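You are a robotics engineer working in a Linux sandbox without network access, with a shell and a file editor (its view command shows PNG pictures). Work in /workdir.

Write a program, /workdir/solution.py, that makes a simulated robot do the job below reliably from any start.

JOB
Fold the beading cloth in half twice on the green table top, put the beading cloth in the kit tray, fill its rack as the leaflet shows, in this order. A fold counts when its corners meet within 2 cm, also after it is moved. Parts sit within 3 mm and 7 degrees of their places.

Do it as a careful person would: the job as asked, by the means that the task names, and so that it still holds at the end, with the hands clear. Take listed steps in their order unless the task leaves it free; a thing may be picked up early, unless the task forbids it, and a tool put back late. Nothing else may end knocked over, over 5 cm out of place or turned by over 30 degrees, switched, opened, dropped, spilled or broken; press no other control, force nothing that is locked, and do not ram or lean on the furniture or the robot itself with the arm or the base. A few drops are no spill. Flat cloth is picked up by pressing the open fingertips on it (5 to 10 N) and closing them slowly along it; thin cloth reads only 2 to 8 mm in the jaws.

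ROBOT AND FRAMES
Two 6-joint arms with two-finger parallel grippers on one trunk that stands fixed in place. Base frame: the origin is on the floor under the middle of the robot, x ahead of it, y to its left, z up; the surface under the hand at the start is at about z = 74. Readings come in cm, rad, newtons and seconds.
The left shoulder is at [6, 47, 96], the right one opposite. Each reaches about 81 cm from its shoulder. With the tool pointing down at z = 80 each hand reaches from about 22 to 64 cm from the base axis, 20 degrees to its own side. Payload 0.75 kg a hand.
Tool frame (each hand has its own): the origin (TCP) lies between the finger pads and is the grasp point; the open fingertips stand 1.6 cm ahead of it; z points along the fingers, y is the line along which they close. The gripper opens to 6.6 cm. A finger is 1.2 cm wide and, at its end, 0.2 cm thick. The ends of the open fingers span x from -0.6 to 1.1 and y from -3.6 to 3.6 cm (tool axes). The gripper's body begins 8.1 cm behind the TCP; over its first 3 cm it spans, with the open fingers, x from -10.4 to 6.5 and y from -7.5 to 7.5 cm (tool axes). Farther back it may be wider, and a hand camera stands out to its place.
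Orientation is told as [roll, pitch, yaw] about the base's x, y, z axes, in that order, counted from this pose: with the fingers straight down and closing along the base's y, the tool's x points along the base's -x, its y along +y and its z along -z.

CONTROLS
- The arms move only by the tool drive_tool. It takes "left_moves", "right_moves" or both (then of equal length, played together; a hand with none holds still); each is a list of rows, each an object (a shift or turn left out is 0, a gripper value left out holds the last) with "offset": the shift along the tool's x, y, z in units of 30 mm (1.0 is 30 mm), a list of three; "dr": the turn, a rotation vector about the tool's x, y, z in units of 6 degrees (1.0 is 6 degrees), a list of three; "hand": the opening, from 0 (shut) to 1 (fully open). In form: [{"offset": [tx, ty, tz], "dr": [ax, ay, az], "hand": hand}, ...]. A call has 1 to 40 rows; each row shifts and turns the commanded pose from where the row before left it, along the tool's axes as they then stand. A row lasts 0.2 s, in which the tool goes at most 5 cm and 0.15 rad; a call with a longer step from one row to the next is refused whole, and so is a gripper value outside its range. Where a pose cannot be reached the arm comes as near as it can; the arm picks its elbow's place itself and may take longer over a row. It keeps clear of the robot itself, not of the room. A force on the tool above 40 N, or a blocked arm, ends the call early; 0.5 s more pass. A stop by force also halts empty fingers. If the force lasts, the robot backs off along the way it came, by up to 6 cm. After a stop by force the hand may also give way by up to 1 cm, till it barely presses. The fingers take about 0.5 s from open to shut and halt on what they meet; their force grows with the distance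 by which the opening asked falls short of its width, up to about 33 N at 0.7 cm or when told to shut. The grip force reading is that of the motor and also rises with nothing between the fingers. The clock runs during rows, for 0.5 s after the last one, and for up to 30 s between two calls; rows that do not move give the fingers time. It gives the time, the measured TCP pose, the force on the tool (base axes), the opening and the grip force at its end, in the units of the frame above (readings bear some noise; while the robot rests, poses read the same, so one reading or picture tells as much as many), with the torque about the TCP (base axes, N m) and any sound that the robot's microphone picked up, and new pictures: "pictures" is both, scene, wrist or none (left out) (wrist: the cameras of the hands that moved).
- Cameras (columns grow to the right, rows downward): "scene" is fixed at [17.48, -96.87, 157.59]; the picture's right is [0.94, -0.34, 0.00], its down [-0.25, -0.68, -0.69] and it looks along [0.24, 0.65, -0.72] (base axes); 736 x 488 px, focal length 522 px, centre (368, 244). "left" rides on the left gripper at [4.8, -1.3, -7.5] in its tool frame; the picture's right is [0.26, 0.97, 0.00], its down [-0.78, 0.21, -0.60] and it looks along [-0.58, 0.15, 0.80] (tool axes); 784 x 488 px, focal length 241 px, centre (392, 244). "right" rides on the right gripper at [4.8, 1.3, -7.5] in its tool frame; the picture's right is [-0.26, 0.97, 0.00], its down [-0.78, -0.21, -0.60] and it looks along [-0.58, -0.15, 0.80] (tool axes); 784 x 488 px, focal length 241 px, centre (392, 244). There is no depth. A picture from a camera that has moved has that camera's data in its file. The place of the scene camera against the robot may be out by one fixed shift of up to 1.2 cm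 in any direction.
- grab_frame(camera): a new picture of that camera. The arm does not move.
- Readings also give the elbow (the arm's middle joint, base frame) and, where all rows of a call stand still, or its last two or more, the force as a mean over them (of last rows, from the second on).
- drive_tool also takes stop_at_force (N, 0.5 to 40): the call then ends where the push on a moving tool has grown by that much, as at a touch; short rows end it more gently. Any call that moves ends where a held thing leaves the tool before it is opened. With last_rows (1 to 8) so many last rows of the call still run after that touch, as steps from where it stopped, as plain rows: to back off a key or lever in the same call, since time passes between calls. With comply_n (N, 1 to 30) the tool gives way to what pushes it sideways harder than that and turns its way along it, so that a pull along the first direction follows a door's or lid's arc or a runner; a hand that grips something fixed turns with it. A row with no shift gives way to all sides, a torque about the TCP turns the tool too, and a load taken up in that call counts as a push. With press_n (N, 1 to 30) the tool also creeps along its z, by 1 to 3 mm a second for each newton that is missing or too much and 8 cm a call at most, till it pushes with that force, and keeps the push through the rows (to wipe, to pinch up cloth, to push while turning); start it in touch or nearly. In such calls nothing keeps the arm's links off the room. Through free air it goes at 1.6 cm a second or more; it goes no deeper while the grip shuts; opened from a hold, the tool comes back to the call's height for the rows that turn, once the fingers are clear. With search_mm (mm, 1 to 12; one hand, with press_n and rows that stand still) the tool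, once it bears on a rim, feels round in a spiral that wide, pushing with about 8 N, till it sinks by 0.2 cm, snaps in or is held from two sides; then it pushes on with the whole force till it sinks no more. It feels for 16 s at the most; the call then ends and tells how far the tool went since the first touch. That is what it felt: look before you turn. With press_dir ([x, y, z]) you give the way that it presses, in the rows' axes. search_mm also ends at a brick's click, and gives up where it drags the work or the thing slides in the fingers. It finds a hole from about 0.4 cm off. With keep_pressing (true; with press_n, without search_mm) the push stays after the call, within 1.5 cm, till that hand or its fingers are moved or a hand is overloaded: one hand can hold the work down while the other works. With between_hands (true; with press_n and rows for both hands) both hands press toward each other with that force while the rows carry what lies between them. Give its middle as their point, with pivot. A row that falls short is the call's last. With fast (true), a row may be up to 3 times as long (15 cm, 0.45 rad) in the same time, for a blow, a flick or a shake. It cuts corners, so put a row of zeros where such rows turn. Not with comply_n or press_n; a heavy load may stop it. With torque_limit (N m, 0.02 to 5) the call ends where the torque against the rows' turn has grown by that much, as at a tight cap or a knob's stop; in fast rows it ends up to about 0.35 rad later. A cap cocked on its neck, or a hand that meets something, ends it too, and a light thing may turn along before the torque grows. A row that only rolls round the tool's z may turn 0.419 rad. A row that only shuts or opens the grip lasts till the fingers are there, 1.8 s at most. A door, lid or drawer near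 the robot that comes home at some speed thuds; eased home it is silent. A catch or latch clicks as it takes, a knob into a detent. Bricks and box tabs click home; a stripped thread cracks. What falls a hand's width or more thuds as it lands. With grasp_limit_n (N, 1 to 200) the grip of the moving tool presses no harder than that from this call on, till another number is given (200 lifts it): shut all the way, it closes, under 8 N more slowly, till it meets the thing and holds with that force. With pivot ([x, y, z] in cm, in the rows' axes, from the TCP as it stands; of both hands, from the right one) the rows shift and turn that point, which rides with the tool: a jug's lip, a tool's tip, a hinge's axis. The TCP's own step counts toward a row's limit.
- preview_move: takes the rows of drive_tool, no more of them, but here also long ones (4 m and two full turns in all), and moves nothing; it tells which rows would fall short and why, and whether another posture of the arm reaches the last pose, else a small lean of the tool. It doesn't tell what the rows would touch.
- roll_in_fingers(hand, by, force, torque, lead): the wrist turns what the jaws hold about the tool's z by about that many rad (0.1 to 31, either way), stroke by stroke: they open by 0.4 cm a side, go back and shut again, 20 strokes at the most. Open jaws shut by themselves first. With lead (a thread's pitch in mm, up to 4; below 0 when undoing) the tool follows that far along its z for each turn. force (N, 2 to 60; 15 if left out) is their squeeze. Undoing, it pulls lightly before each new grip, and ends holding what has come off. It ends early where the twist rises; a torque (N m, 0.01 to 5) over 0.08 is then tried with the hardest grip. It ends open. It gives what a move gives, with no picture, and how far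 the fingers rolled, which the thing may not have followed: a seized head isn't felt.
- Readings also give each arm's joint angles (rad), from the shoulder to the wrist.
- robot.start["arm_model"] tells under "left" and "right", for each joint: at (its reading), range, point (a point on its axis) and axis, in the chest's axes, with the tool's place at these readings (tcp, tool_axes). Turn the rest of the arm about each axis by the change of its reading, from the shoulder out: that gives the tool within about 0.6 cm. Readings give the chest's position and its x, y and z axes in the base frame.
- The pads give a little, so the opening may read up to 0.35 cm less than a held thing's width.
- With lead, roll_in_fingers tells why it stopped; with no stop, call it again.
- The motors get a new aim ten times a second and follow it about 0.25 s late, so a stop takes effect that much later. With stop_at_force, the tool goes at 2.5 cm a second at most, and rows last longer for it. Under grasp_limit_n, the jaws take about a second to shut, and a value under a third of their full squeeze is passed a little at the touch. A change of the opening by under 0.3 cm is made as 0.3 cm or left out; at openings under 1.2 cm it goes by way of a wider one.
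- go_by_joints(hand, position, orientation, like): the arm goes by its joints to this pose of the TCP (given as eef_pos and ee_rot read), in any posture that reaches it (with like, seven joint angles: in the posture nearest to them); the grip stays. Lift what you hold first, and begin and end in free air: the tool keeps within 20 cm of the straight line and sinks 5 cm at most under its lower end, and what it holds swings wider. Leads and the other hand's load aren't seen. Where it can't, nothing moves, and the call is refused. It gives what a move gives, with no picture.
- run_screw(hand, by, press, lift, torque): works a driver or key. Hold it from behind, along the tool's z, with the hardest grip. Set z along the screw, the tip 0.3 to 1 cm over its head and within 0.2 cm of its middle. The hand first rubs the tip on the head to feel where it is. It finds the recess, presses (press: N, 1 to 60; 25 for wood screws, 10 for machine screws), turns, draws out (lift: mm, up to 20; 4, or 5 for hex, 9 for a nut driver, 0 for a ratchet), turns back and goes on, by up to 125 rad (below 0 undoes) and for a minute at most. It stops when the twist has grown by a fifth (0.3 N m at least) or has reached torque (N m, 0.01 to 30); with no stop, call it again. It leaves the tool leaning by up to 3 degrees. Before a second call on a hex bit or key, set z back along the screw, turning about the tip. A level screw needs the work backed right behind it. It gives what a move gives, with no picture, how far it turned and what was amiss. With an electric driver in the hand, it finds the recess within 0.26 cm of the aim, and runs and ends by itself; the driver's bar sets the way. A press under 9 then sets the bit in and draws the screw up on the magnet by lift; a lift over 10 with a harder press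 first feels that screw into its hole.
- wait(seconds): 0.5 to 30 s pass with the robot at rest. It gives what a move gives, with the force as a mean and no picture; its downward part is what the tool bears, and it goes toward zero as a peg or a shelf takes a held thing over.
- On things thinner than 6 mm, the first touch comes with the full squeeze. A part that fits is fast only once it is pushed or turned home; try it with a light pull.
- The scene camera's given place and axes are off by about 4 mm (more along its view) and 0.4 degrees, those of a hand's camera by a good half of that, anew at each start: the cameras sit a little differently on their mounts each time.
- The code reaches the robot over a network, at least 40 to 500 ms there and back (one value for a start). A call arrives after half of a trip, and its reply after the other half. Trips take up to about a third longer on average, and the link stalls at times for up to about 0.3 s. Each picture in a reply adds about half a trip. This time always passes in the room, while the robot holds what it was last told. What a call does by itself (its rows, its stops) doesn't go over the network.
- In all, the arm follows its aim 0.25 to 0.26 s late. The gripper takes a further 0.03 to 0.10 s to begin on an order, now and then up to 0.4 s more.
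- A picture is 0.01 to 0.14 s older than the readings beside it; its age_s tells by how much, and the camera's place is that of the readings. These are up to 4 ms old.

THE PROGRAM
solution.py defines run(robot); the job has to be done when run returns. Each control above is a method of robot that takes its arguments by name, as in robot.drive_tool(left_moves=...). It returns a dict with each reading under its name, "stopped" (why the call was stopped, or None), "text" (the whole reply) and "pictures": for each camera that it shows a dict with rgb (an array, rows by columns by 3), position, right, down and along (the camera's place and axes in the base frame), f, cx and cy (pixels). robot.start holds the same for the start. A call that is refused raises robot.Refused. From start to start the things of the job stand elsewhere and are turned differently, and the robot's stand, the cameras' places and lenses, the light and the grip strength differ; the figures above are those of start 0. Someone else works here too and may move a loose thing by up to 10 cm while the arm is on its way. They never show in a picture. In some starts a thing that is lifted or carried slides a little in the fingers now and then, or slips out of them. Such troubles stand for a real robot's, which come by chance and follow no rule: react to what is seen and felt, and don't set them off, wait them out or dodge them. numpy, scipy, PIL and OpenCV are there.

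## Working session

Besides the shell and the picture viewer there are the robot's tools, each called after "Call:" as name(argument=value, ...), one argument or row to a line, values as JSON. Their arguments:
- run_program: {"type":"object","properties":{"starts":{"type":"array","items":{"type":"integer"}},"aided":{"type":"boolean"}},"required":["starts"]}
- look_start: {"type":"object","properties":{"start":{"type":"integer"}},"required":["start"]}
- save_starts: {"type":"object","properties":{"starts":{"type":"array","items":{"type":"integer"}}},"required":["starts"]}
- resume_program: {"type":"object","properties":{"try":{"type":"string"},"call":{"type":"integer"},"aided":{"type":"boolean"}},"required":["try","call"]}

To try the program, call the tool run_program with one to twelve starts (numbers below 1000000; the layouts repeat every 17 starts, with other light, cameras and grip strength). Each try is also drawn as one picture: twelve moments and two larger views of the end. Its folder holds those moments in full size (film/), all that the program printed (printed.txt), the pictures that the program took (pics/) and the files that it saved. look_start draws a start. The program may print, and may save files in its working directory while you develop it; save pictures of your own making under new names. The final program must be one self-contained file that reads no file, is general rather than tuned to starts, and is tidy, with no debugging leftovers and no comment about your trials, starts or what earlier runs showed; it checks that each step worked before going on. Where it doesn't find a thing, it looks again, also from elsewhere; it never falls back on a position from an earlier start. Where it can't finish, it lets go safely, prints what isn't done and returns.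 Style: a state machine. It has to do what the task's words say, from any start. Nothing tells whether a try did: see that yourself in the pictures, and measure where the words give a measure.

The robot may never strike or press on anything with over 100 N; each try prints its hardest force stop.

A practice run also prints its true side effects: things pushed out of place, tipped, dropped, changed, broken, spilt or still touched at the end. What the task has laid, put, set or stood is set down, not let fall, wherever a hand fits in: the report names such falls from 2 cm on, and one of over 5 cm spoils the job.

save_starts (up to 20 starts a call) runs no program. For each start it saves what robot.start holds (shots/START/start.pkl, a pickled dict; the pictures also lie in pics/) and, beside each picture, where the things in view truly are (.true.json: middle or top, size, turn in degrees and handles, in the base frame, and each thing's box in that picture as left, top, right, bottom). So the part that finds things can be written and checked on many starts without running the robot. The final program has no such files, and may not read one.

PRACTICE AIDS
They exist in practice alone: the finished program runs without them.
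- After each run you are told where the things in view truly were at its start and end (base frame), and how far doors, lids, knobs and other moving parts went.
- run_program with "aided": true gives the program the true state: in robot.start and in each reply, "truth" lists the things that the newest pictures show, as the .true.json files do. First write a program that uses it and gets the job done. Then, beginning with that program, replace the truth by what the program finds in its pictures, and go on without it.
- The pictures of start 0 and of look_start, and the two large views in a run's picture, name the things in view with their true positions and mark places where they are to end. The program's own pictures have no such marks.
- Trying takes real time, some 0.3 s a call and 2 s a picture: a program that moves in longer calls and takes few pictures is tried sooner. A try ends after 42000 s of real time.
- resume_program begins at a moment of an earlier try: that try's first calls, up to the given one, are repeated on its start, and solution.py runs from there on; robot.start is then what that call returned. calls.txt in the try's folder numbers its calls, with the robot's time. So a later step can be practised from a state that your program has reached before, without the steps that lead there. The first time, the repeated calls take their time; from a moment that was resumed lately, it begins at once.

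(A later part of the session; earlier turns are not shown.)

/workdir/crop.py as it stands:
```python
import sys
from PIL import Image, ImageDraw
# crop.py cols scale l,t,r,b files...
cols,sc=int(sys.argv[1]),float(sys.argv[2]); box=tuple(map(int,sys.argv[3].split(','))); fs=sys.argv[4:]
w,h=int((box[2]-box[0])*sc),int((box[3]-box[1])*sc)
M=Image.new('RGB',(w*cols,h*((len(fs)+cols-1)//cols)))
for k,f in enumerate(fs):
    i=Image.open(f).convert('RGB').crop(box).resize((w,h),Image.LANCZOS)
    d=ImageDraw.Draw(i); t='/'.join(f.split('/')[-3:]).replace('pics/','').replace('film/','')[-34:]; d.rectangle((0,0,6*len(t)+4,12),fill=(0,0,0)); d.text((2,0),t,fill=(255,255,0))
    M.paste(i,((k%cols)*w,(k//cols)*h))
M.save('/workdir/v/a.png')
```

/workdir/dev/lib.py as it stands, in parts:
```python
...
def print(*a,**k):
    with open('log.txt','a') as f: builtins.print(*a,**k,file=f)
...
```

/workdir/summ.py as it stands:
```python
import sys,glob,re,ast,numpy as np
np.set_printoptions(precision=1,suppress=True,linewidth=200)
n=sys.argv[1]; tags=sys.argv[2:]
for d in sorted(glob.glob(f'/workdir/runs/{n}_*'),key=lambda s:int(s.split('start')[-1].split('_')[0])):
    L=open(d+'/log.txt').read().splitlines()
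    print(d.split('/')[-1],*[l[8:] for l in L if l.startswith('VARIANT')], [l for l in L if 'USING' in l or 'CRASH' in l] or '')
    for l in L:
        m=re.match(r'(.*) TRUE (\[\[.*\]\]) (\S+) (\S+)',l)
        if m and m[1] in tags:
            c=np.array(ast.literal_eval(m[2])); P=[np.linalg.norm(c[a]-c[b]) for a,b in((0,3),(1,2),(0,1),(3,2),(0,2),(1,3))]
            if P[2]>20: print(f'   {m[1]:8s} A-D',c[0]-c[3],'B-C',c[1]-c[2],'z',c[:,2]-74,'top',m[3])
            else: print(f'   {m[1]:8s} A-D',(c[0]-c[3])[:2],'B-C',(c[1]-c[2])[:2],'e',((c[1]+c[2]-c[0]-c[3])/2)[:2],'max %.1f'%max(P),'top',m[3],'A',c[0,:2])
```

Call:
run_program(
  starts=[34,35,36,37,38,39,40,41,43,46,48,49],
  aided=true,
)

```text
start 34: the program ran to its end; ended at 86 s after 34 calls; force stops 0; side effects: none; picture: runs/021_start34/film.png
truly, at the start (base frame, cm): beading cloth middle [44.0, -3.5, 74.1], its own corners [[25.8, 11.6, 74.1], [28.9, -20.6, 74.1], [61.1, -18.0, 74.1], [58.0, 14.2, 74.1]], 100% lying open; green table top top [54.5, -2.0, 74.0], turned -90.0 degrees; kit tray top [50.0, -35.5, 74.5], turned -90.0 degrees; sample tube middle [43.9, 29.5, 77.2], turned -24.0 degrees; sample tube middle [60.3, 28.6, 77.2], turned 61.0 degrees; sample tube middle [33.1, 22.4, 77.2], turned 148.0 degrees; needle case middle [43.4, 19.3, 77.2], turned -96.0 degrees; thread bobbin middle [27.0, 18.9, 75.1], turned 99.0 degrees; thread bobbin middle [48.9, 23.3, 75.1], turned 152.0 degrees; beeswax cake middle [55.8, 21.7, 75.7], turned -166.0 degrees; kit tray middle [46.0, -35.5, 77.5], turned -90.0 degrees
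truly, at the end (base frame, cm): beading cloth middle [49.1, -33.0, 75.1], its own corners [[41.2, -24.0, 76.8], [49.0, -30.0, 74.8], [41.2, -29.1, 74.6], [41.7, -24.5, 76.0]], 28% lying open; green table top top [54.5, -2.0, 74.0], turned -90.0 degrees; kit tray top [50.0, -36.0, 74.5], turned -91.0 degrees; sample tube middle [43.9, 29.5, 77.2], turned -24.0 degrees; sample tube middle [60.3, 28.6, 77.2], turned 61.0 degrees; sample tube middle [33.1, 22.4, 77.2], turned 148.0 degrees; needle case middle [43.4, 19.3, 77.2], turned -96.0 degrees; thread bobbin middle [27.0, 18.9, 75.1], turned 99.0 degrees; thread bobbin middle [48.9, 23.3, 75.1], turned 152.0 degrees; beeswax cake middle [55.8, 21.7, 75.7], turned -166.0 degrees; kit tray middle [46.0, -36.0, 77.5], turned -91.0 degrees; leaflet middle [74.0, -37.3, 87.3], turned -91.0 degrees

start 35: the program ran to its end; ended at 85 s after 35 calls; force stops 0; side effects: none; picture: runs/021_start35/film.png
truly, at the start (base frame, cm): beading cloth middle [43.1, -0.8, 74.1], its own corners [[25.3, 14.8, 74.1], [27.6, -17.5, 74.1], [59.9, -15.7, 74.1], [57.5, 16.5, 74.1]], 100% lying open; green table top top [54.5, -2.0, 74.0], turned -90.0 degrees; kit tray top [50.0, -35.5, 74.5], turned -90.0 degrees; sample tube middle [45.4, 28.0, 77.2], turned -21.0 degrees; sample tube middle [46.6, 37.7, 77.2], turned -137.0 degrees; sample tube middle [60.1, 34.9, 77.2], turned 57.0 degrees; needle case middle [29.8, 27.4, 77.2], turned -75.0 degrees; thread bobbin middle [39.8, 34.6, 75.1], turned -140.0 degrees; thread bobbin middle [30.2, 40.5, 75.1], turned 169.0 degrees; beeswax cake middle [35.4, 22.7, 75.7], turned -44.0 degrees; kit tray middle [46.0, -35.5, 77.5], turned -90.0 degrees
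truly, at the end (base frame, cm): beading cloth middle [49.8, -33.0, 75.1], its own corners [[43.1, -24.5, 77.1], [48.4, -28.9, 74.8], [41.6, -27.6, 75.2], [43.3, -24.8, 76.2]], 28% lying open; green table top top [54.5, -2.0, 74.0], turned -90.0 degrees; kit tray top [50.1, -36.4, 74.5], turned -91.0 degrees; sample tube middle [45.4, 28.0, 77.2], turned -21.0 degrees; sample tube middle [46.6, 37.7, 77.2], turned -137.0 degrees; sample tube middle [60.1, 34.9, 77.2], turned 57.0 degrees; needle case middle [29.8, 27.4, 77.2], turned -75.0 degrees; thread bobbin middle [39.8, 34.6, 75.1], turned -140.0 degrees; thread bobbin middle [30.2, 40.5, 75.1], turned 169.0 degrees; beeswax cake middle [35.4, 22.7, 75.7], turned -44.0 degrees; kit tray middle [46.1, -36.3, 77.5], turned -91.0 degrees; leaflet middle [74.1, -39.2, 87.3], turned -89.0 degrees

start 36: the program ran to its end; ended at 102 s after 34 calls; force stops 0; side effects: none; picture: runs/021_start36/film.png
truly, at the start (base frame, cm): beading cloth middle [38.9, 1.9, 74.1], its own corners [[21.8, 18.2, 74.1], [22.9, -14.2, 74.1], [55.2, -13.7, 74.1], [54.1, 18.6, 74.1]], 100% lying open; green table top top [49.5, 3.0, 74.0], turned -90.0 degrees; kit tray top [45.0, -30.5, 74.5], turned -90.0 degrees; sample tube middle [32.9, 26.0, 77.2], turned 72.0 degrees; sample tube middle [52.4, 30.8, 77.2], turned -77.0 degrees; sample tube middle [32.3, 40.4, 77.2], turned -54.0 degrees; needle case middle [37.2, 35.8, 77.2], turned -64.0 degrees; thread bobbin middle [37.5, 29.0, 75.1], turned 85.0 degrees; thread bobbin middle [44.9, 41.6, 75.1], turned 65.0 degrees; beeswax cake middle [36.6, 55.4, 75.7], turned 62.0 degrees; kit tray middle [41.0, -30.5, 77.5], turned -90.0 degrees
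truly, at the end (base frame, cm): beading cloth middle [41.8, -19.1, 75.8], its own corners [[30.2, -13.9, 74.2], [41.6, -11.8, 76.8], [40.7, -37.4, 74.6], [31.3, -8.1, 74.1]], 42% lying open; green table top top [49.5, 3.0, 74.0], turned -90.0 degrees; kit tray top [45.0, -30.5, 74.5], turned -90.0 degrees; sample tube middle [32.9, 26.0, 77.2], turned 72.0 degrees; sample tube middle [52.4, 30.8, 77.2], turned -77.0 degrees; sample tube middle [32.3, 40.4, 77.2], turned -54.0 degrees; needle case middle [37.2, 35.8, 77.2], turned -64.0 degrees; thread bobbin middle [37.5, 29.0, 75.1], turned 85.0 degrees; thread bobbin middle [44.9, 41.6, 75.1], turned 65.0 degrees; beeswax cake middle [36.6, 55.4, 75.7], turned 62.0 degrees; kit tray middle [41.0, -30.5, 77.5], turned -90.0 degrees; leaflet middle [69.4, -31.2, 87.3], turned -91.0 degrees

start 37: the program ran to its end; ended at 86 s after 34 calls; force stops 0; side effects: none; picture: runs/021_start37/film.png
truly, at the start (base frame, cm): beading cloth middle [45.4, -3.2, 74.1], its own corners [[26.7, 11.4, 74.1], [30.9, -20.7, 74.1], [63.0, -17.2, 74.1], [58.8, 14.9, 74.1]], 100% lying open; green table top top [54.5, -2.0, 74.0], turned -90.0 degrees; kit tray top [50.0, -35.5, 74.5], turned -90.0 degrees; sample tube middle [42.2, 32.1, 77.2], turned 40.0 degrees; sample tube middle [35.0, 19.2, 77.2], turned -174.0 degrees; sample tube middle [40.8, 19.1, 77.2], turned 44.0 degrees; needle case middle [33.6, 35.0, 77.2], turned -117.0 degrees; thread bobbin middle [35.0, 44.6, 75.1], turned 138.0 degrees; thread bobbin middle [48.4, 41.5, 75.1], turned -67.0 degrees; beeswax cake middle [30.6, 26.5, 75.7], turned -24.0 degrees; kit tray middle [46.0, -35.5, 77.5], turned -90.0 degrees
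truly, at the end (base frame, cm): beading cloth middle [49.9, -32.5, 75.1], its own corners [[42.6, -23.8, 77.2], [49.5, -29.9, 74.8], [42.8, -27.0, 75.0], [43.0, -23.9, 76.8]], 27% lying open; green table top top [54.5, -2.0, 74.0], turned -90.0 degrees; kit tray top [50.0, -35.8, 74.5], turned -90.0 degrees; sample tube middle [42.2, 32.1, 77.2], turned 40.0 degrees; sample tube middle [35.0, 19.2, 77.2], turned -174.0 degrees; sample tube middle [40.8, 19.1, 77.2], turned 44.0 degrees; needle case middle [33.6, 35.0, 77.2], turned -117.0 degrees; thread bobbin middle [35.0, 44.6, 75.1], turned 138.0 degrees; thread bobbin middle [48.4, 41.5, 75.1], turned -67.0 degrees; beeswax cake middle [30.6, 26.5, 75.7], turned -24.0 degrees; kit tray middle [46.0, -35.8, 77.5], turned -90.0 degrees; leaflet middle [74.9, -37.8, 87.3], turned -90.0 degrees

start 38: the program ran to its end; ended at 88 s after 34 calls; force stops 0; side effects: none; picture: runs/021_start38/film.png
truly, at the start (base frame, cm): beading cloth middle [44.9, -0.8, 74.1], its own corners [[27.8, 15.5, 74.1], [28.8, -16.8, 74.1], [61.1, -16.4, 74.1], [60.1, 15.9, 74.1]], 100% lying open; green table top top [54.5, -2.0, 74.0], turned -90.0 degrees; kit tray top [50.0, -35.5, 74.5], turned -90.0 degrees; sample tube middle [32.6, 49.4, 77.2], turned -91.0 degrees; sample tube middle [34.0, 26.2, 77.2], turned 34.0 degrees; sample tube middle [37.0, 38.4, 77.2], turned -169.0 degrees; needle case middle [47.4, 19.1, 77.2], turned -80.0 degrees; thread bobbin middle [37.8, 47.8, 75.1], turned -40.0 degrees; thread bobbin middle [43.0, 23.6, 75.1], turned -31.0 degrees; beeswax cake middle [56.9, 22.9, 75.7], turned -15.0 degrees; kit tray middle [46.0, -35.5, 77.5], turned -90.0 degrees
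truly, at the end (base frame, cm): beading cloth middle [48.6, -33.0, 75.2], its own corners [[39.5, -24.6, 76.3], [42.2, -27.3, 74.9], [40.4, -29.9, 75.1], [40.3, -24.3, 76.7]], 28% lying open; green table top top [54.5, -2.0, 74.0], turned -90.0 degrees; kit tray top [50.1, -36.2, 74.5], turned -91.0 degrees; sample tube middle [32.6, 49.4, 77.2], turned -91.0 degrees; sample tube middle [34.0, 26.2, 77.2], turned 34.0 degrees; sample tube middle [37.0, 38.4, 77.2], turned -169.0 degrees; needle case middle [47.4, 19.1, 77.2], turned -80.0 degrees; thread bobbin middle [37.8, 47.8, 75.1], turned -40.0 degrees; thread bobbin middle [43.0, 23.6, 75.1], turned -31.0 degrees; beeswax cake middle [56.9, 22.9, 75.7], turned -15.0 degrees; kit tray middle [46.1, -36.2, 77.5], turned -91.0 degrees; leaflet middle [74.5, -33.6, 87.3], turned -89.0 degrees

start 39: the program ran to its end; ended at 82 s after 34 calls; force stops 0; side effects: none; picture: runs/021_start39/film.png
truly, at the start (base frame, cm): beading cloth middle [44.7, -4.2, 74.1], its own corners [[28.2, 12.7, 74.1], [28.1, -19.7, 74.1], [60.4, -20.3, 74.1], [60.5, 11.9, 74.1]], 100% lying open; green table top top [54.5, -2.0, 74.0], turned -90.0 degrees; kit tray top [50.0, -35.5, 74.5], turned -90.0 degrees; sample tube middle [61.6, 25.1, 77.2], turned -39.0 degrees; sample tube middle [36.2, 20.5, 77.2], turned -32.0 degrees; sample tube middle [34.7, 45.3, 77.2], turned -157.0 degrees; needle case middle [44.9, 35.3, 77.2], turned -100.0 degrees; thread bobbin middle [27.2, 17.8, 75.1], turned -12.0 degrees; thread bobbin middle [55.8, 37.7, 75.1], turned -144.0 degrees; beeswax cake middle [32.0, 28.9, 75.7], turned 170.0 degrees; kit tray middle [46.0, -35.5, 77.5], turned -90.0 degrees
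truly, at the end (base frame, cm): beading cloth middle [49.4, -33.6, 75.1], its own corners [[42.6, -24.6, 77.1], [42.3, -26.6, 75.1], [41.8, -28.7, 75.1], [42.9, -24.8, 76.5]], 28% lying open; green table top top [54.5, -2.0, 74.0], turned -90.0 degrees; kit tray top [50.1, -36.5, 74.5], turned -91.0 degrees; sample tube middle [61.6, 25.1, 77.2], turned -39.0 degrees; sample tube middle [36.2, 20.5, 77.2], turned -32.0 degrees; sample tube middle [34.7, 45.3, 77.2], turned -157.0 degrees; needle case middle [44.9, 35.3, 77.2], turned -100.0 degrees; thread bobbin middle [27.2, 17.8, 75.1], turned -12.0 degrees; thread bobbin middle [55.8, 37.7, 75.1], turned -144.0 degrees; beeswax cake middle [32.0, 28.9, 75.7], turned 170.0 degrees; kit tray middle [46.1, -36.4, 77.5], turned -91.0 degrees; leaflet middle [74.2, -27.9, 87.3], turned -90.0 degrees

start 40: the program ran to its end; ended at 96 s after 34 calls; force stops 0; side effects: none; picture: runs/021_start40/film.png
truly, at the start (base frame, cm): beading cloth middle [49.6, 0.8, 74.1], its own corners [[32.3, 16.8, 74.1], [33.8, -15.5, 74.1], [66.1, -14.5, 74.1], [64.5, 17.7, 74.1]], 100% lying open; green table top top [59.5, 3.0, 74.0], turned -90.0 degrees; kit tray top [55.0, -30.5, 74.5], turned -90.0 degrees; sample tube middle [60.6, 35.7, 77.2], turned -172.0 degrees; sample tube middle [32.8, 32.9, 77.2], turned -83.0 degrees; sample tube middle [41.4, 51.8, 77.2], turned -52.0 degrees; needle case middle [38.1, 35.2, 77.2], turned -90.0 degrees; thread bobbin middle [56.8, 44.3, 75.1], turned 25.0 degrees; thread bobbin middle [52.5, 27.3, 75.1], turned -8.0 degrees; beeswax cake middle [34.6, 40.2, 75.7], turned -114.0 degrees; kit tray middle [51.0, -30.5, 77.5], turned -90.0 degrees
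truly, at the end (base frame, cm): beading cloth middle [54.5, -28.4, 75.3], its own corners [[45.4, -20.6, 74.6], [47.7, -21.5, 75.0], [48.3, -40.5, 74.6], [48.0, -18.3, 77.6]], 30% lying open; green table top top [59.5, 3.0, 74.0], turned -90.0 degrees; kit tray top [55.0, -30.5, 74.5], turned -90.0 degrees; sample tube middle [60.6, 35.7, 77.2], turned -172.0 degrees; sample tube middle [32.8, 32.9, 77.2], turned -83.0 degrees; sample tube middle [41.4, 51.8, 77.2], turned -52.0 degrees; needle case middle [38.1, 35.2, 77.2], turned -90.0 degrees; thread bobbin middle [56.8, 44.3, 75.1], turned 25.0 degrees; thread bobbin middle [52.5, 27.3, 75.1], turned -8.0 degrees; beeswax cake middle [34.6, 40.2, 75.7], turned -114.0 degrees; kit tray middle [51.0, -30.5, 77.5], turned -90.0 degrees; leaflet middle [78.8, -32.4, 87.3], turned -90.0 degrees

start 41: the program ran to its end; ended at 87 s after 35 calls; force stops 0; side effects: none; picture: runs/021_start41/film.png
truly, at the start (base frame, cm): beading cloth middle [46.6, -0.1, 74.1], its own corners [[28.6, 15.4, 74.1], [31.2, -16.9, 74.1], [63.5, -14.9, 74.1], [60.9, 17.3, 74.1]], 100% lying open; green table top top [54.5, -2.0, 74.0], turned -90.0 degrees; kit tray top [50.0, -35.5, 74.5], turned -90.0 degrees; sample tube middle [40.7, 50.4, 77.2], turned -14.0 degrees; sample tube middle [37.3, 21.2, 77.2], turned -54.0 degrees; sample tube middle [32.3, 37.8, 77.2], turned -124.0 degrees; needle case middle [42.7, 29.5, 77.2], turned -59.0 degrees; thread bobbin middle [55.3, 24.5, 75.1], turned -157.0 degrees; thread bobbin middle [45.2, 18.4, 75.1], turned -110.0 degrees; beeswax cake middle [29.3, 24.5, 75.7], turned 165.0 degrees; kit tray middle [46.0, -35.5, 77.5], turned -90.0 degrees
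truly, at the end (base frame, cm): beading cloth middle [49.3, -33.8, 75.1], its own corners [[41.4, -25.4, 74.8], [41.8, -25.7, 74.9], [42.5, -28.2, 75.4], [41.7, -25.6, 74.6]], 26% lying open; green table top top [54.5, -2.0, 74.0], turned -90.0 degrees; kit tray top [50.0, -35.8, 74.5], turned -91.0 degrees; sample tube middle [40.7, 50.4, 77.2], turned -14.0 degrees; sample tube middle [37.3, 21.2, 77.2], turned -54.0 degrees; sample tube middle [32.3, 37.8, 77.2], turned -124.0 degrees; needle case middle [42.7, 29.5, 77.2], turned -59.0 degrees; thread bobbin middle [55.3, 24.5, 75.1], turned -157.0 degrees; thread bobbin middle [45.2, 18.4, 75.1], turned -110.0 degrees; beeswax cake middle [29.3, 24.5, 75.7], turned 165.0 degrees; kit tray middle [46.0, -35.8, 77.5], turned -91.0 degrees; leaflet middle [74.9, -37.0, 87.3], turned -90.0 degrees

start 43: the program ran to its end; ended at 99 s after 34 calls; force stops 0; side effects: none; picture: runs/021_start43/film.png
truly, at the start (base frame, cm): beading cloth middle [45.6, -4.1, 74.1], its own corners [[28.5, 12.1, 74.1], [29.6, -20.2, 74.1], [61.9, -19.6, 74.1], [60.8, 12.6, 74.1]], 100% lying open; green table top top [54.5, -2.0, 74.0], turned -90.0 degrees; kit tray top [50.0, -35.5, 74.5], turned -90.0 degrees; sample tube middle [45.8, 21.4, 77.2], turned 45.0 degrees; sample tube middle [60.5, 28.2, 77.2], turned -156.0 degrees; sample tube middle [44.8, 40.4, 77.2], turned -116.0 degrees; needle case middle [44.6, 35.2, 77.2], turned -120.0 degrees; thread bobbin middle [51.8, 51.7, 75.1], turned 119.0 degrees; thread bobbin middle [43.1, 28.7, 75.1], turned -154.0 degrees; beeswax cake middle [31.9, 41.1, 75.7], turned 45.0 degrees; kit tray middle [46.0, -35.5, 77.5], turned -90.0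 degrees
truly, at the end (base frame, cm): beading cloth middle [50.6, -34.1, 75.4], its own corners [[43.6, -25.6, 76.9], [44.8, -26.2, 76.6], [43.6, -29.2, 75.2], [45.0, -24.4, 77.9]], 27% lying open; green table top top [54.5, -2.0, 74.0], turned -90.0 degrees; kit tray top [50.2, -37.8, 74.5], turned -93.0 degrees; sample tube middle [45.8, 21.4, 77.2], turned 45.0 degrees; sample tube middle [60.5, 28.2, 77.2], turned -156.0 degrees; sample tube middle [44.8, 40.4, 77.2], turned -116.0 degrees; needle case middle [44.6, 35.2, 77.2], turned -120.0 degrees; thread bobbin middle [51.8, 51.7, 75.1], turned 119.0 degrees; thread bobbin middle [43.1, 28.7, 75.1], turned -154.0 degrees; beeswax cake middle [31.9, 41.1, 75.7], turned 45.0 degrees; kit tray middle [46.2, -37.6, 77.5], turned -93.0 degrees; leaflet middle [74.2, -33.6, 87.3], turned -88.0 degrees

start 46: the program ran to its end; ended at 87 s after 35 calls; force stops 0; side effects: none; picture: runs/021_start46/film.png
truly, at the start (base frame, cm): beading cloth middle [38.5, -6.9, 74.1], its own corners [[20.7, 8.8, 74.1], [22.9, -23.5, 74.1], [55.2, -21.9, 74.1], [53.0, 10.3, 74.1]], 100% lying open; green table top top [49.5, -7.0, 74.0], turned -90.0 degrees; kit tray top [45.0, -40.5, 74.5], turned -90.0 degrees; sample tube middle [52.0, 35.1, 77.2], turned 145.0 degrees; sample tube middle [37.5, 31.7, 77.2], turned -78.0 degrees; sample tube middle [56.3, 22.1, 77.2], turned -84.0 degrees; needle case middle [26.5, 13.1, 77.2], turned -75.0 degrees; thread bobbin middle [36.5, 18.6, 75.1], turned 109.0 degrees; thread bobbin middle [37.9, 14.0, 75.1], turned 4.0 degrees; beeswax cake middle [45.7, 24.8, 75.7], turned 29.0 degrees; kit tray middle [41.0, -40.5, 77.5], turned -90.0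 degrees
truly, at the end (base frame, cm): beading cloth middle [45.2, -36.5, 75.3], its own corners [[38.3, -27.3, 76.7], [45.5, -33.8, 74.9], [33.6, -42.0, 74.6], [40.2, -25.6, 75.2]], 33% lying open; green table top top [49.5, -7.0, 74.0], turned -90.0 degrees; kit tray top [45.0, -40.7, 74.5], turned -90.0 degrees; sample tube middle [52.0, 35.1, 77.2], turned 145.0 degrees; sample tube middle [37.5, 31.7, 77.2], turned -78.0 degrees; sample tube middle [56.3, 22.1, 77.2], turned -84.0 degrees; needle case middle [26.5, 13.1, 77.2], turned -75.0 degrees; thread bobbin middle [36.5, 18.6, 75.1], turned 109.0 degrees; thread bobbin middle [37.9, 14.0, 75.1], turned 4.0 degrees; beeswax cake middle [45.7, 24.8, 75.7], turned 29.0 degrees; kit tray middle [41.0, -40.7, 77.5], turned -90.0 degrees; leaflet middle [69.3, -39.0, 87.3], turned -91.0 degrees

start 48: the program ran to its end; ended at 91 s after 35 calls; force stops 0; side effects: none; picture: runs/021_start48/film.png
truly, at the start (base frame, cm): beading cloth middle [44.4, 4.0, 74.1], its own corners [[26.0, 18.9, 74.1], [29.6, -13.3, 74.1], [61.8, -10.2, 74.1], [58.1, 21.9, 74.1]], 100% lying open; green table top top [54.5, 3.0, 74.0], turned -90.0 degrees; kit tray top [50.0, -30.5, 74.5], turned -90.0 degrees; sample tube middle [50.7, 27.8, 77.2], turned 141.0 degrees; sample tube middle [29.4, 45.4, 77.2], turned 98.0 degrees; sample tube middle [34.8, 40.0, 77.2], turned -113.0 degrees; needle case middle [32.0, 23.4, 77.2], turned -117.0 degrees; thread bobbin middle [44.7, 44.1, 75.1], turned -136.0 degrees; thread bobbin middle [50.5, 37.8, 75.1], turned 80.0 degrees; beeswax cake middle [37.8, 28.7, 75.7], turned 38.0 degrees; kit tray middle [46.0, -30.5, 77.5], turned -90.0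 degrees
truly, at the end (base frame, cm): beading cloth middle [49.9, -27.1, 75.2], its own corners [[41.9, -21.0, 74.6], [43.8, -18.3, 77.3], [39.1, -26.9, 74.6], [44.6, -17.7, 77.6]], 31% lying open; green table top top [54.5, 3.0, 74.0], turned -90.0 degrees; kit tray top [50.0, -30.5, 74.5], turned -90.0 degrees; sample tube middle [50.7, 27.8, 77.2], turned 141.0 degrees; sample tube middle [29.4, 45.4, 77.2], turned 98.0 degrees; sample tube middle [34.8, 40.0, 77.2], turned -113.0 degrees; needle case middle [32.0, 23.4, 77.2], turned -117.0 degrees; thread bobbin middle [44.7, 44.1, 75.1], turned -136.0 degrees; beeswax cake middle [37.8, 28.7, 75.7], turned 38.0 degrees; kit tray middle [46.0, -30.5, 77.5], turned -90.0 degrees; leaflet middle [74.7, -32.8, 87.3], turned -90.0 degrees

start 49: the program ran to its end; ended at 94 s after 36 calls; force stops 0; side effects: none; picture: runs/021_start49/film.png
truly, at the start (base frame, cm): beading cloth middle [46.3, -4.5, 74.1], its own corners [[27.9, 10.4, 74.1], [31.5, -21.8, 74.1], [63.7, -18.7, 74.1], [60.0, 13.4, 74.1]], 100% lying open; green table top top [54.5, -2.0, 74.0], turned -90.0 degrees; sample tube middle [50.8, 26.3, 77.2], turned 79.0 degrees; sample tube middle [30.0, 39.1, 77.2], turned -110.0 degrees; sample tube middle [56.5, 24.2, 77.2], turned 105.0 degrees; needle case middle [45.8, 22.3, 77.2], turned -90.0 degrees; thread bobbin middle [60.4, 32.4, 75.1], turned 180.0 degrees; thread bobbin middle [49.6, 36.2, 75.1], turned -59.0 degrees; beeswax cake middle [39.6, 41.2, 75.7], turned 174.0 degrees
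truly, at the end (base frame, cm): beading cloth middle [49.8, -33.1, 75.2], its own corners [[42.5, -24.6, 75.7], [47.5, -30.0, 74.8], [42.8, -26.8, 75.2], [42.8, -24.6, 75.4]], 26% lying open; green table top top [54.5, -2.0, 74.0], turned -90.0 degrees; kit tray top [50.1, -36.1, 74.5], turned -91.0 degrees; sample tube middle [50.8, 26.3, 77.2], turned 79.0 degrees; sample tube middle [30.0, 39.1, 77.2], turned -110.0 degrees; sample tube middle [56.5, 24.2, 77.2], turned 105.0 degrees; thread bobbin middle [60.4, 32.4, 75.1], turned 180.0 degrees; thread bobbin middle [49.6, 36.2, 75.1], turned -59.0 degrees; beeswax cake middle [39.6, 41.2, 75.7], turned 174.0 degrees; kit tray middle [46.1, -36.0, 77.5], turned -91.0 degrees; leaflet middle [74.9, -37.0, 87.3], turned -90.0 degrees
```

```bash
cd /workdir; python3 summ.py 021 FOLD1 pinch2 top2 FOLD2 pinch3 END | cut -c1-110; for d in runs/021_*; do echo $(basename $d) $(grep -hE "^(GRIP \[[0-9.]+\] |ANCHOR)" $d/log.txt | sed -E 's/([0-9]\.[0-9]{2})[0-9]+/\1/g' | tr '\n' ' '); done
```

```text
021_start34 5 rt 
   FOLD1    A-D [-0.3  0.8  0.1] B-C [-0.3  0.8  0.1] z [0.2 0.2 0.1 0.1] top 75.6
   pinch2   A-D [-0.4  0.7  0.2] B-C [-0.5  0.5  0.1] z [0.3 0.2 0.1 0.1] top 75.6
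   top2     A-D [-0.5  0.7  0.2] B-C [-0.1  0.3  0.8] z [ 0.3 13.2 12.4  0.1] top 87.5
   FOLD2    A-D [-0.4  0.7] B-C [ 7.3 -3.3] e [ 4.2 -4.1] max 10.1 top 76.4 A [27.7  3.9]
   pinch3   A-D [-0.4  0.7] B-C [ 7.1 -2.5] e [ 4.2 -4.9] max 10.2 top 76.8 A [27.8  5.4]
   END      A-D [-0.5  0.5] B-C [ 7.8 -0.9] e [ 3.6 -5.3] max 10.0 top 77.2 A [ 41.2 -24. ]
021_start35 10 qt 
   FOLD1    A-D [-0.4  0.8  0.1] B-C [-0.2  0.8  0.2] z [0.2 0.3 0.1 0.1] top 75.6
   pinch2   A-D [-0.3  0.9  0.1] B-C [-0.5  0.4  0.1] z [0.2 0.2 0.1 0.1] top 75.6
   top2     A-D [-0.3  0.8  0.1] B-C [-0.1  0.3  1.7] z [ 0.2 13.3 11.6  0.1] top 87.9
   FOLD2    A-D [-0.4  0.8] B-C [ 5.5 -3. ] e [ 3.2 -3. ] max 7.8 top 76.5 A [28.8  2.9]
   pinch3   A-D [-0.3  0.9] B-C [ 5.7 -2.8] e [ 3.2 -2.9] max 7.8 top 76.5 A [28.5  4.1]
   END      A-D [-0.2  0.3] B-C [ 6.8 -1.3] e [ 1.8 -3.6] max 7.3 top 77.1 A [ 43.1 -24.5]
021_start36 3 pt 
   FOLD1    A-D [-0.5  0.9  0.1] B-C [-0.4  0.8  0.1] z [0.2 0.2 0.1 0.1] top 75.5
   pinch2   A-D [-1.2 -0.1  0. ] B-C [ 1.  -0.2  0.2] z [0.1 0.3 0.1 0.1] top 77.2
   top2     A-D [-3.8 -4.5  0. ] B-C [ 7.4 -0.7  8.7] z [0.1 8.9 0.2 0.1] top 87.4
   FOLD2    A-D [-3.8 -4.5] B-C [ 5.6 13.8] e [  2.1 -13.8] max 23.0 top 78.9 A [27.1  3.6]
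   pinch3   A-D [-3.7 -4.5] B-C [ 3.7 12.2] e [  3.7 -13.5] max 21.9 top 78.6 A [27.2  4.2]
   END      A-D [-1.1 -5.8] B-C [ 0.9 25.6] e [ 10.4 -13.6] max 30.8 top 79.9 A [ 30.2 -13.9]
021_start37 8 rs 
   FOLD1    A-D [-0.3  0.8  0.1] B-C [-0.3  0.7  0.1] z [0.2 0.2 0.1 0.1] top 75.6
   pinch2   A-D [-0.4  0.7  0.2] B-C [-0.5  0.4  0.1] z [0.3 0.2 0.1 0.1] top 75.6
   top2     A-D [-0.4  0.6  0.2] B-C [-0.1  0.3  0.7] z [ 0.3 13.2 12.5  0.1] top 87.3
   FOLD2    A-D [-0.4  0.6] B-C [ 7.  -3.1] e [ 4.1 -4.2] max 9.8 top 76.5 A [27.7  3.9]
   pinch3   A-D [-0.4  0.6] B-C [ 6.8 -2.4] e [ 4.2 -4.6] max 9.9 top 76.8 A [27.7  6.6]
   END      A-D [-0.4  0.1] B-C [ 6.7 -2.9] e [ 3.3 -4.6] max 9.5 top 77.2 A [ 42.6 -23.8]
021_start38 6 ps 
   FOLD1    A-D [-0.2  0.8  0.1] B-C [-0.2  0.8  0.2] z [0.2 0.3 0.1 0.1] top 75.5
   pinch2   A-D [-0.2  0.7  0.1] B-C [-0.4  0.5  0.1] z [0.2 0.2 0.1 0.1] top 75.9
   top2     A-D [-0.3  0.8  0.1] B-C [-0.1  0.4  0.3] z [ 0.2 10.9 10.6  0.1] top 87.3
   FOLD2    A-D [-0.3  0.8] B-C [2.4 1.8] e [ 1.8 -2.9] max 4.3 top 76.9 A [27.6  5.4]
   pinch3   A-D [-0.3  0.7] B-C [1.9 2.6] e [ 1.5 -3.9] max 5.6 top 77.2 A [27.1  6.9]
   END      A-D [-0.8 -0.3] B-C [1.8 2.6] e [ 1.4 -4.2] max 5.8 top 78.1 A [ 39.5 -24.6]
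021_start39 11 rt 
   FOLD1    A-D [-0.2  0.8  0.1] B-C [-0.2  0.9  0.2] z [0.2 0.3 0.1 0.1] top 75.5
   pinch2   A-D [-0.2  0.6  0.2] B-C [0.2 0.3 0.2] z [0.3 0.3 0.1 0.1] top 75.6
   top2     A-D [-0.2  0.6  0.2] B-C [-0.1  0.1  0.4] z [ 0.3 11.  10.6  0.1] top 87.2
   FOLD2    A-D [-0.2  0.6] B-C [-0.2  1.1] e [-0.3 -1.9] max 2.7 top 78.3 A [28.   4.4]
   pinch3   A-D [-0.2  0.6] B-C [-0.3  1.5] e [-0.1 -2.6] max 3.6 top 78.3 A [28.   5.5]
   END      A-D [-0.3  0.2] B-C [0.5 2.1] e [-0.7 -2.9] max 4.6 top 78.9 A [ 42.6 -24.6]
021_start40 2 rs 
   FOLD1    A-D [-0.3  0.9  0.1] B-C [-0.2  0.8  0.2] z [0.2 0.3 0.1 0.1] top 75.5
   pinch2   A-D [-0.5  0.6  0.2] B-C [0.2 0.3 0.8] z [0.3 0.9 0.1 0.1] top 75.6
   top2     A-D [-2.9 -2.3  0. ] B-C [ 6.6 -2.6  8.7] z [0.1 8.8 0.1 0.1] top 87.5
   FOLD2    A-D [-2.9 -2.4] B-C [ 1.6 17.7] e [ -0.9 -10.9] max 21.2 top 78.2 A [30.4  6. ]
   pinch3   A-D [-2.9 -2.3] B-C [ 2.9 15.9] e [ -1.1 -11. ] max 20.5 top 78.4 A [31.1  7. ]
   END      A-D [-2.6 -2.3] B-C [-0.6 19. ] e [  1.3 -11.5] max 22.4 top 78.3 A [ 45.4 -20.6]
021_start41 9 pt 
   FOLD1    A-D [-0.3  1.   0.1] B-C [-0.2  0.9  0.2] z [0.2 0.3 0.1 0.1] top 75.6
   pinch2   A-D [-0.2  0.8  0.1] B-C [-0.7  0.3  0.8] z [0.2 1.  0.2 0.1] top 77.4
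   top2     A-D [-0.3  0.9  0.1] B-C [-0.2  0.   1. ] z [ 0.2 13.5 12.5  0.1] top 88.0
   FOLD2    A-D [-0.3  0.9] B-C [-1.2  2.2] e [ 0.9 -0.5] max 2.6 top 77.8 A [26.7  2.1]
   pinch3   A-D [-0.3  0.8] B-C [-1.1  2.4] e [ 0.8 -0.8] max 2.9 top 78.3 A [26.8  3.2]
   END      A-D [-0.3  0.2] B-C [-0.7  2.5] e [ 0.6 -1.4] max 3.1 top 78.9 A [ 41.4 -25.4]
021_start43 0 ps 
   FOLD1    A-D [-0.2  0.8  0.1] B-C [-0.2  0.8  0.2] z [0.2 0.3 0.1 0.1] top 75.6
   pinch2   A-D [-1.  -0.3  0. ] B-C [ 1.4 -0.4  0. ] z [0.1 0.1 0.1 0.1] top 76.1
   top2     A-D [-1.  -0.4  0.1] B-C [ 1.  -0.8  0.4] z [ 0.2 12.1 11.7  0.1] top 87.0
   FOLD2    A-D [-1.  -0.4] B-C [-1.5  3.7] e [ 1.1 -5.2] max 7.4 top 78.1 A [27.1  3.9]
   pinch3   A-D [-1.  -0.4] B-C [0.9 3.8] e [ 0.2 -3.2] max 5.4 top 77.6 A [28.4  6.8]
   END      A-D [-1.4 -1.2] B-C [1.2 3. ] e [-0.1 -2.7] max 5.7 top 78.6 A [ 43.6 -25.6]
021_start46 4 qt 
   FOLD1    A-D [-0.4  0.9  0.1] B-C [-0.4  0.8  0.1] z [0.2 0.2 0.1 0.1] top 75.5
   pinch2   A-D [-0.4  0.8  0.1] B-C [-0.1  0.5  1. ] z [0.2 1.1 0.1 0.1] top 75.6
   top2     A-D [-2.1 -1.9  0. ] B-C [10.   3.3  8.5] z [0.1 8.6 0.1 0.1] top 87.5
   FOLD2    A-D [-2.  -1.9] B-C [13.6  7. ] e [ -1.  -11.6] max 18.3 top 76.9 A [28.3  3.2]
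   pinch3   A-D [-2.1 -1.9] B-C [13.6  8.7] e [ -0.8 -12.5] max 19.8 top 76.7 A [28.7  4. ]
   END      A-D [-1.9 -1.7] B-C [11.9  8.2] e [  0.3 -11.4] max 17.7 top 78.7 A [ 38.3 -27.3]
021_start48 1 qs 
   FOLD1    A-D [-0.2  0.8  0.1] B-C [-0.2  0.8  0.2] z [0.2 0.3 0.1 0.1] top 75.5
   pinch2   A-D [-0.6  0.4  0.1] B-C [0.1 0.4 2. ] z [0.2 2.1 0.1 0.1] top 76.1
   top2     A-D [-3.3 -3.2  0. ] B-C [ 4.5 -4.3 11.4] z [ 0.1 11.5  0.1  0.1] top 87.5
   FOLD2    A-D [-3.2 -3.4] B-C [ 6.7 16.9] e [ 0.9 -7.4] max 18.4 top 78.0 A [28.   5.4]
   pinch3   A-D [-3.3 -3.2] B-C [ 7.2 17.2] e [-0.1 -7.5] max 18.8 top 78.2 A [29.3  8. ]
   END      A-D [-2.7 -3.3] B-C [4.7 8.6] e [-1.8 -3.3] max 11.1 top 78.4 A [ 41.9 -21. ]
021_start49 7 qs 
   FOLD1    A-D [-0.1  0.9  0.1] B-C [-0.2  0.9  0.2] z [0.2 0.3 0.1 0.1] top 75.6
   pinch2   A-D [-0.2  0.8  0.1] B-C [0.2 0.3 0.2] z [0.2 0.3 0.1 0.1] top 75.6
   top2     A-D [-0.3  0.8  0.1] B-C [0.6 2.5 0.6] z [ 0.2 11.4 10.8  0.1] top 88.0
   FOLD2    A-D [-0.2  0.8] B-C [ 4.8 -3. ] e [ 2.8 -3.1] max 7.3 top 77.9 A [28.7  2.7]
   pinch3   A-D [-0.2  0.7] B-C [ 4.9 -2.9] e [ 2.8 -3.2] max 7.4 top 77.7 A [28.5  4.2]
   END      A-D [-0.3  0. ] B-C [ 4.7 -3.2] e [ 2.5 -3.8] max 7.4 top 78.2 A [ 42.5 -24.6]
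021_start34 ANCHOR [ 36.84 -17.17 74.2 ] 3.29 73.92 GRIP [0.65] [ 0.56 -1.79 0.15] 74.19 ANCHOR [36.17 -8.95 74.53] 4.02 73.94 GRIP [0.82] [ 0.11 -0.25 -0.11] 74.04
021_start35 ANCHOR [ 36.78 -17.53 74.32] 2.62 74.01 GRIP [0.64] [ 0.6 -0.25 0.18] 74.34 ANCHOR [37.12 -9.43 74.75] 4.26 74.11 GRIP [0.88] [ 0.09 -0.14 -0.11] 74.21
021_start36 ANCHOR [ 36.71 -12.22 74.29] 3.98 74.01 GRIP [0.23] [ 0.63 -0.37 0.15] 74.37 ANCHOR [33.35 -9.44 74.59] 3.91 73.99 GRIP [0.91] [ 0.17 -0.26 -0.03] 74.13
021_start37 ANCHOR [ 36.41 -17.1 74.26] 3.19 73.98 GRIP [0.62] [ 0.58 -1.6 0.17] 74.27 ANCHOR [36.03 -7.09 74.63] 5.61 74.03 GRIP [0.41] [ 0.5 -0.16 0.01] 74.44
021_start38 ANCHOR [ 36.62 -16.03 74.33] 3.96 74.06 GRIP [0.25] [ 0.46 -0.37 0.14] 74.40 ANCHOR [36.32 -7.14 74.86] 5.55 74.26 GRIP [0.49] [ 0.53 -0.26 0.08] 74.70
021_start39 ANCHOR [ 36.52 -17.1 74.36] 3.33 74.07 GRIP [0.34] [ 0.58 -1.84 0.16] 74.42 ANCHOR [35.6 -8.73 74.66] 4.12 74.05 GRIP [0.86] [ 0.35 -0.48 -0.12] 74.12
021_start40 ANCHOR [ 39.02 -12.8 74.3 ] 3.45 74.00 GRIP [0.22] [ 0.39 -1.88 0.04] 74.28 ANCHOR [37.59 -6.14 74.51] 5.46 73.91 GRIP [0.4] [ 0.36 -0.23 -0.2 ] 74.11
021_start41 ANCHOR [ 36.67 -16.38 74.36] 3.91 74.05 GRIP [0.3] [ 0.35 -0.46 -0.09] 74.19 ANCHOR [35.88 -9.65 74.72] 4.09 74.13 GRIP [0.34] [ 0.15 -0.3 -0.3 ] 74.25
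021_start43 ANCHOR [ 36.39 -16.2 74.38] 3.96 74.10 GRIP [0.7] [ 0.48 -0.28 0.14] 74.33 ANCHOR [35.01 -7.5 74.73] 5.48 74.12 GRIP [0.35] [ 0.09 -0.29 -0.31] 74.25
021_start46 ANCHOR [ 36.83 -18.1 74.19] 2.64 73.90 GRIP [0.17] [ 0.5 -0.21 -0.02] 74.12 ANCHOR [ 34.15 -11.29 74.64] 3.95 74.03 GRIP [0.22] [ 0.16 -0.22 -0.31] 74.23
021_start48 ANCHOR [ 36.95 -13.97 74.79] 2.72 74.45 GRIP [0.34] [ 0.63 -0.52 -0.53] 74.18 ANCHOR [35.31 -4.23 74.69] 5.45 74.06 GRIP [0.42] [ 0.15 -0.34 -0.24] 74.25
021_start49 ANCHOR [ 36.91 -17.71 74.33] 2.59 74.01 GRIP [0.75] [ 0.39 -0.41 -0.07] 74.07 ANCHOR [37. -8.27 74.68] 5.60 74.07 GRIP [1.04] [ 0.28 -0.16 -0.04] 74.15
```

```bash
cd /workdir && cat > pick.py <<'E'
import sys,glob
# pick.py RUN cam k1,k2 starts... : k-th pictures (from the end if negative)
run,cam,ks=sys.argv[1:4]
for s in sys.argv[4:]:
    f=sorted(glob.glob(f'runs/{run}_start{s}/pics/*_{cam}.png'))
    print(*[f[int(k)] for k in ks.split(',')],end=' ')
E
python3 crop.py 4 0.62 100,0,700,420 $(python3 pick.py 021 right -10,-9,-8,-7 34 38 36 46)
```

```text
(no output)
```

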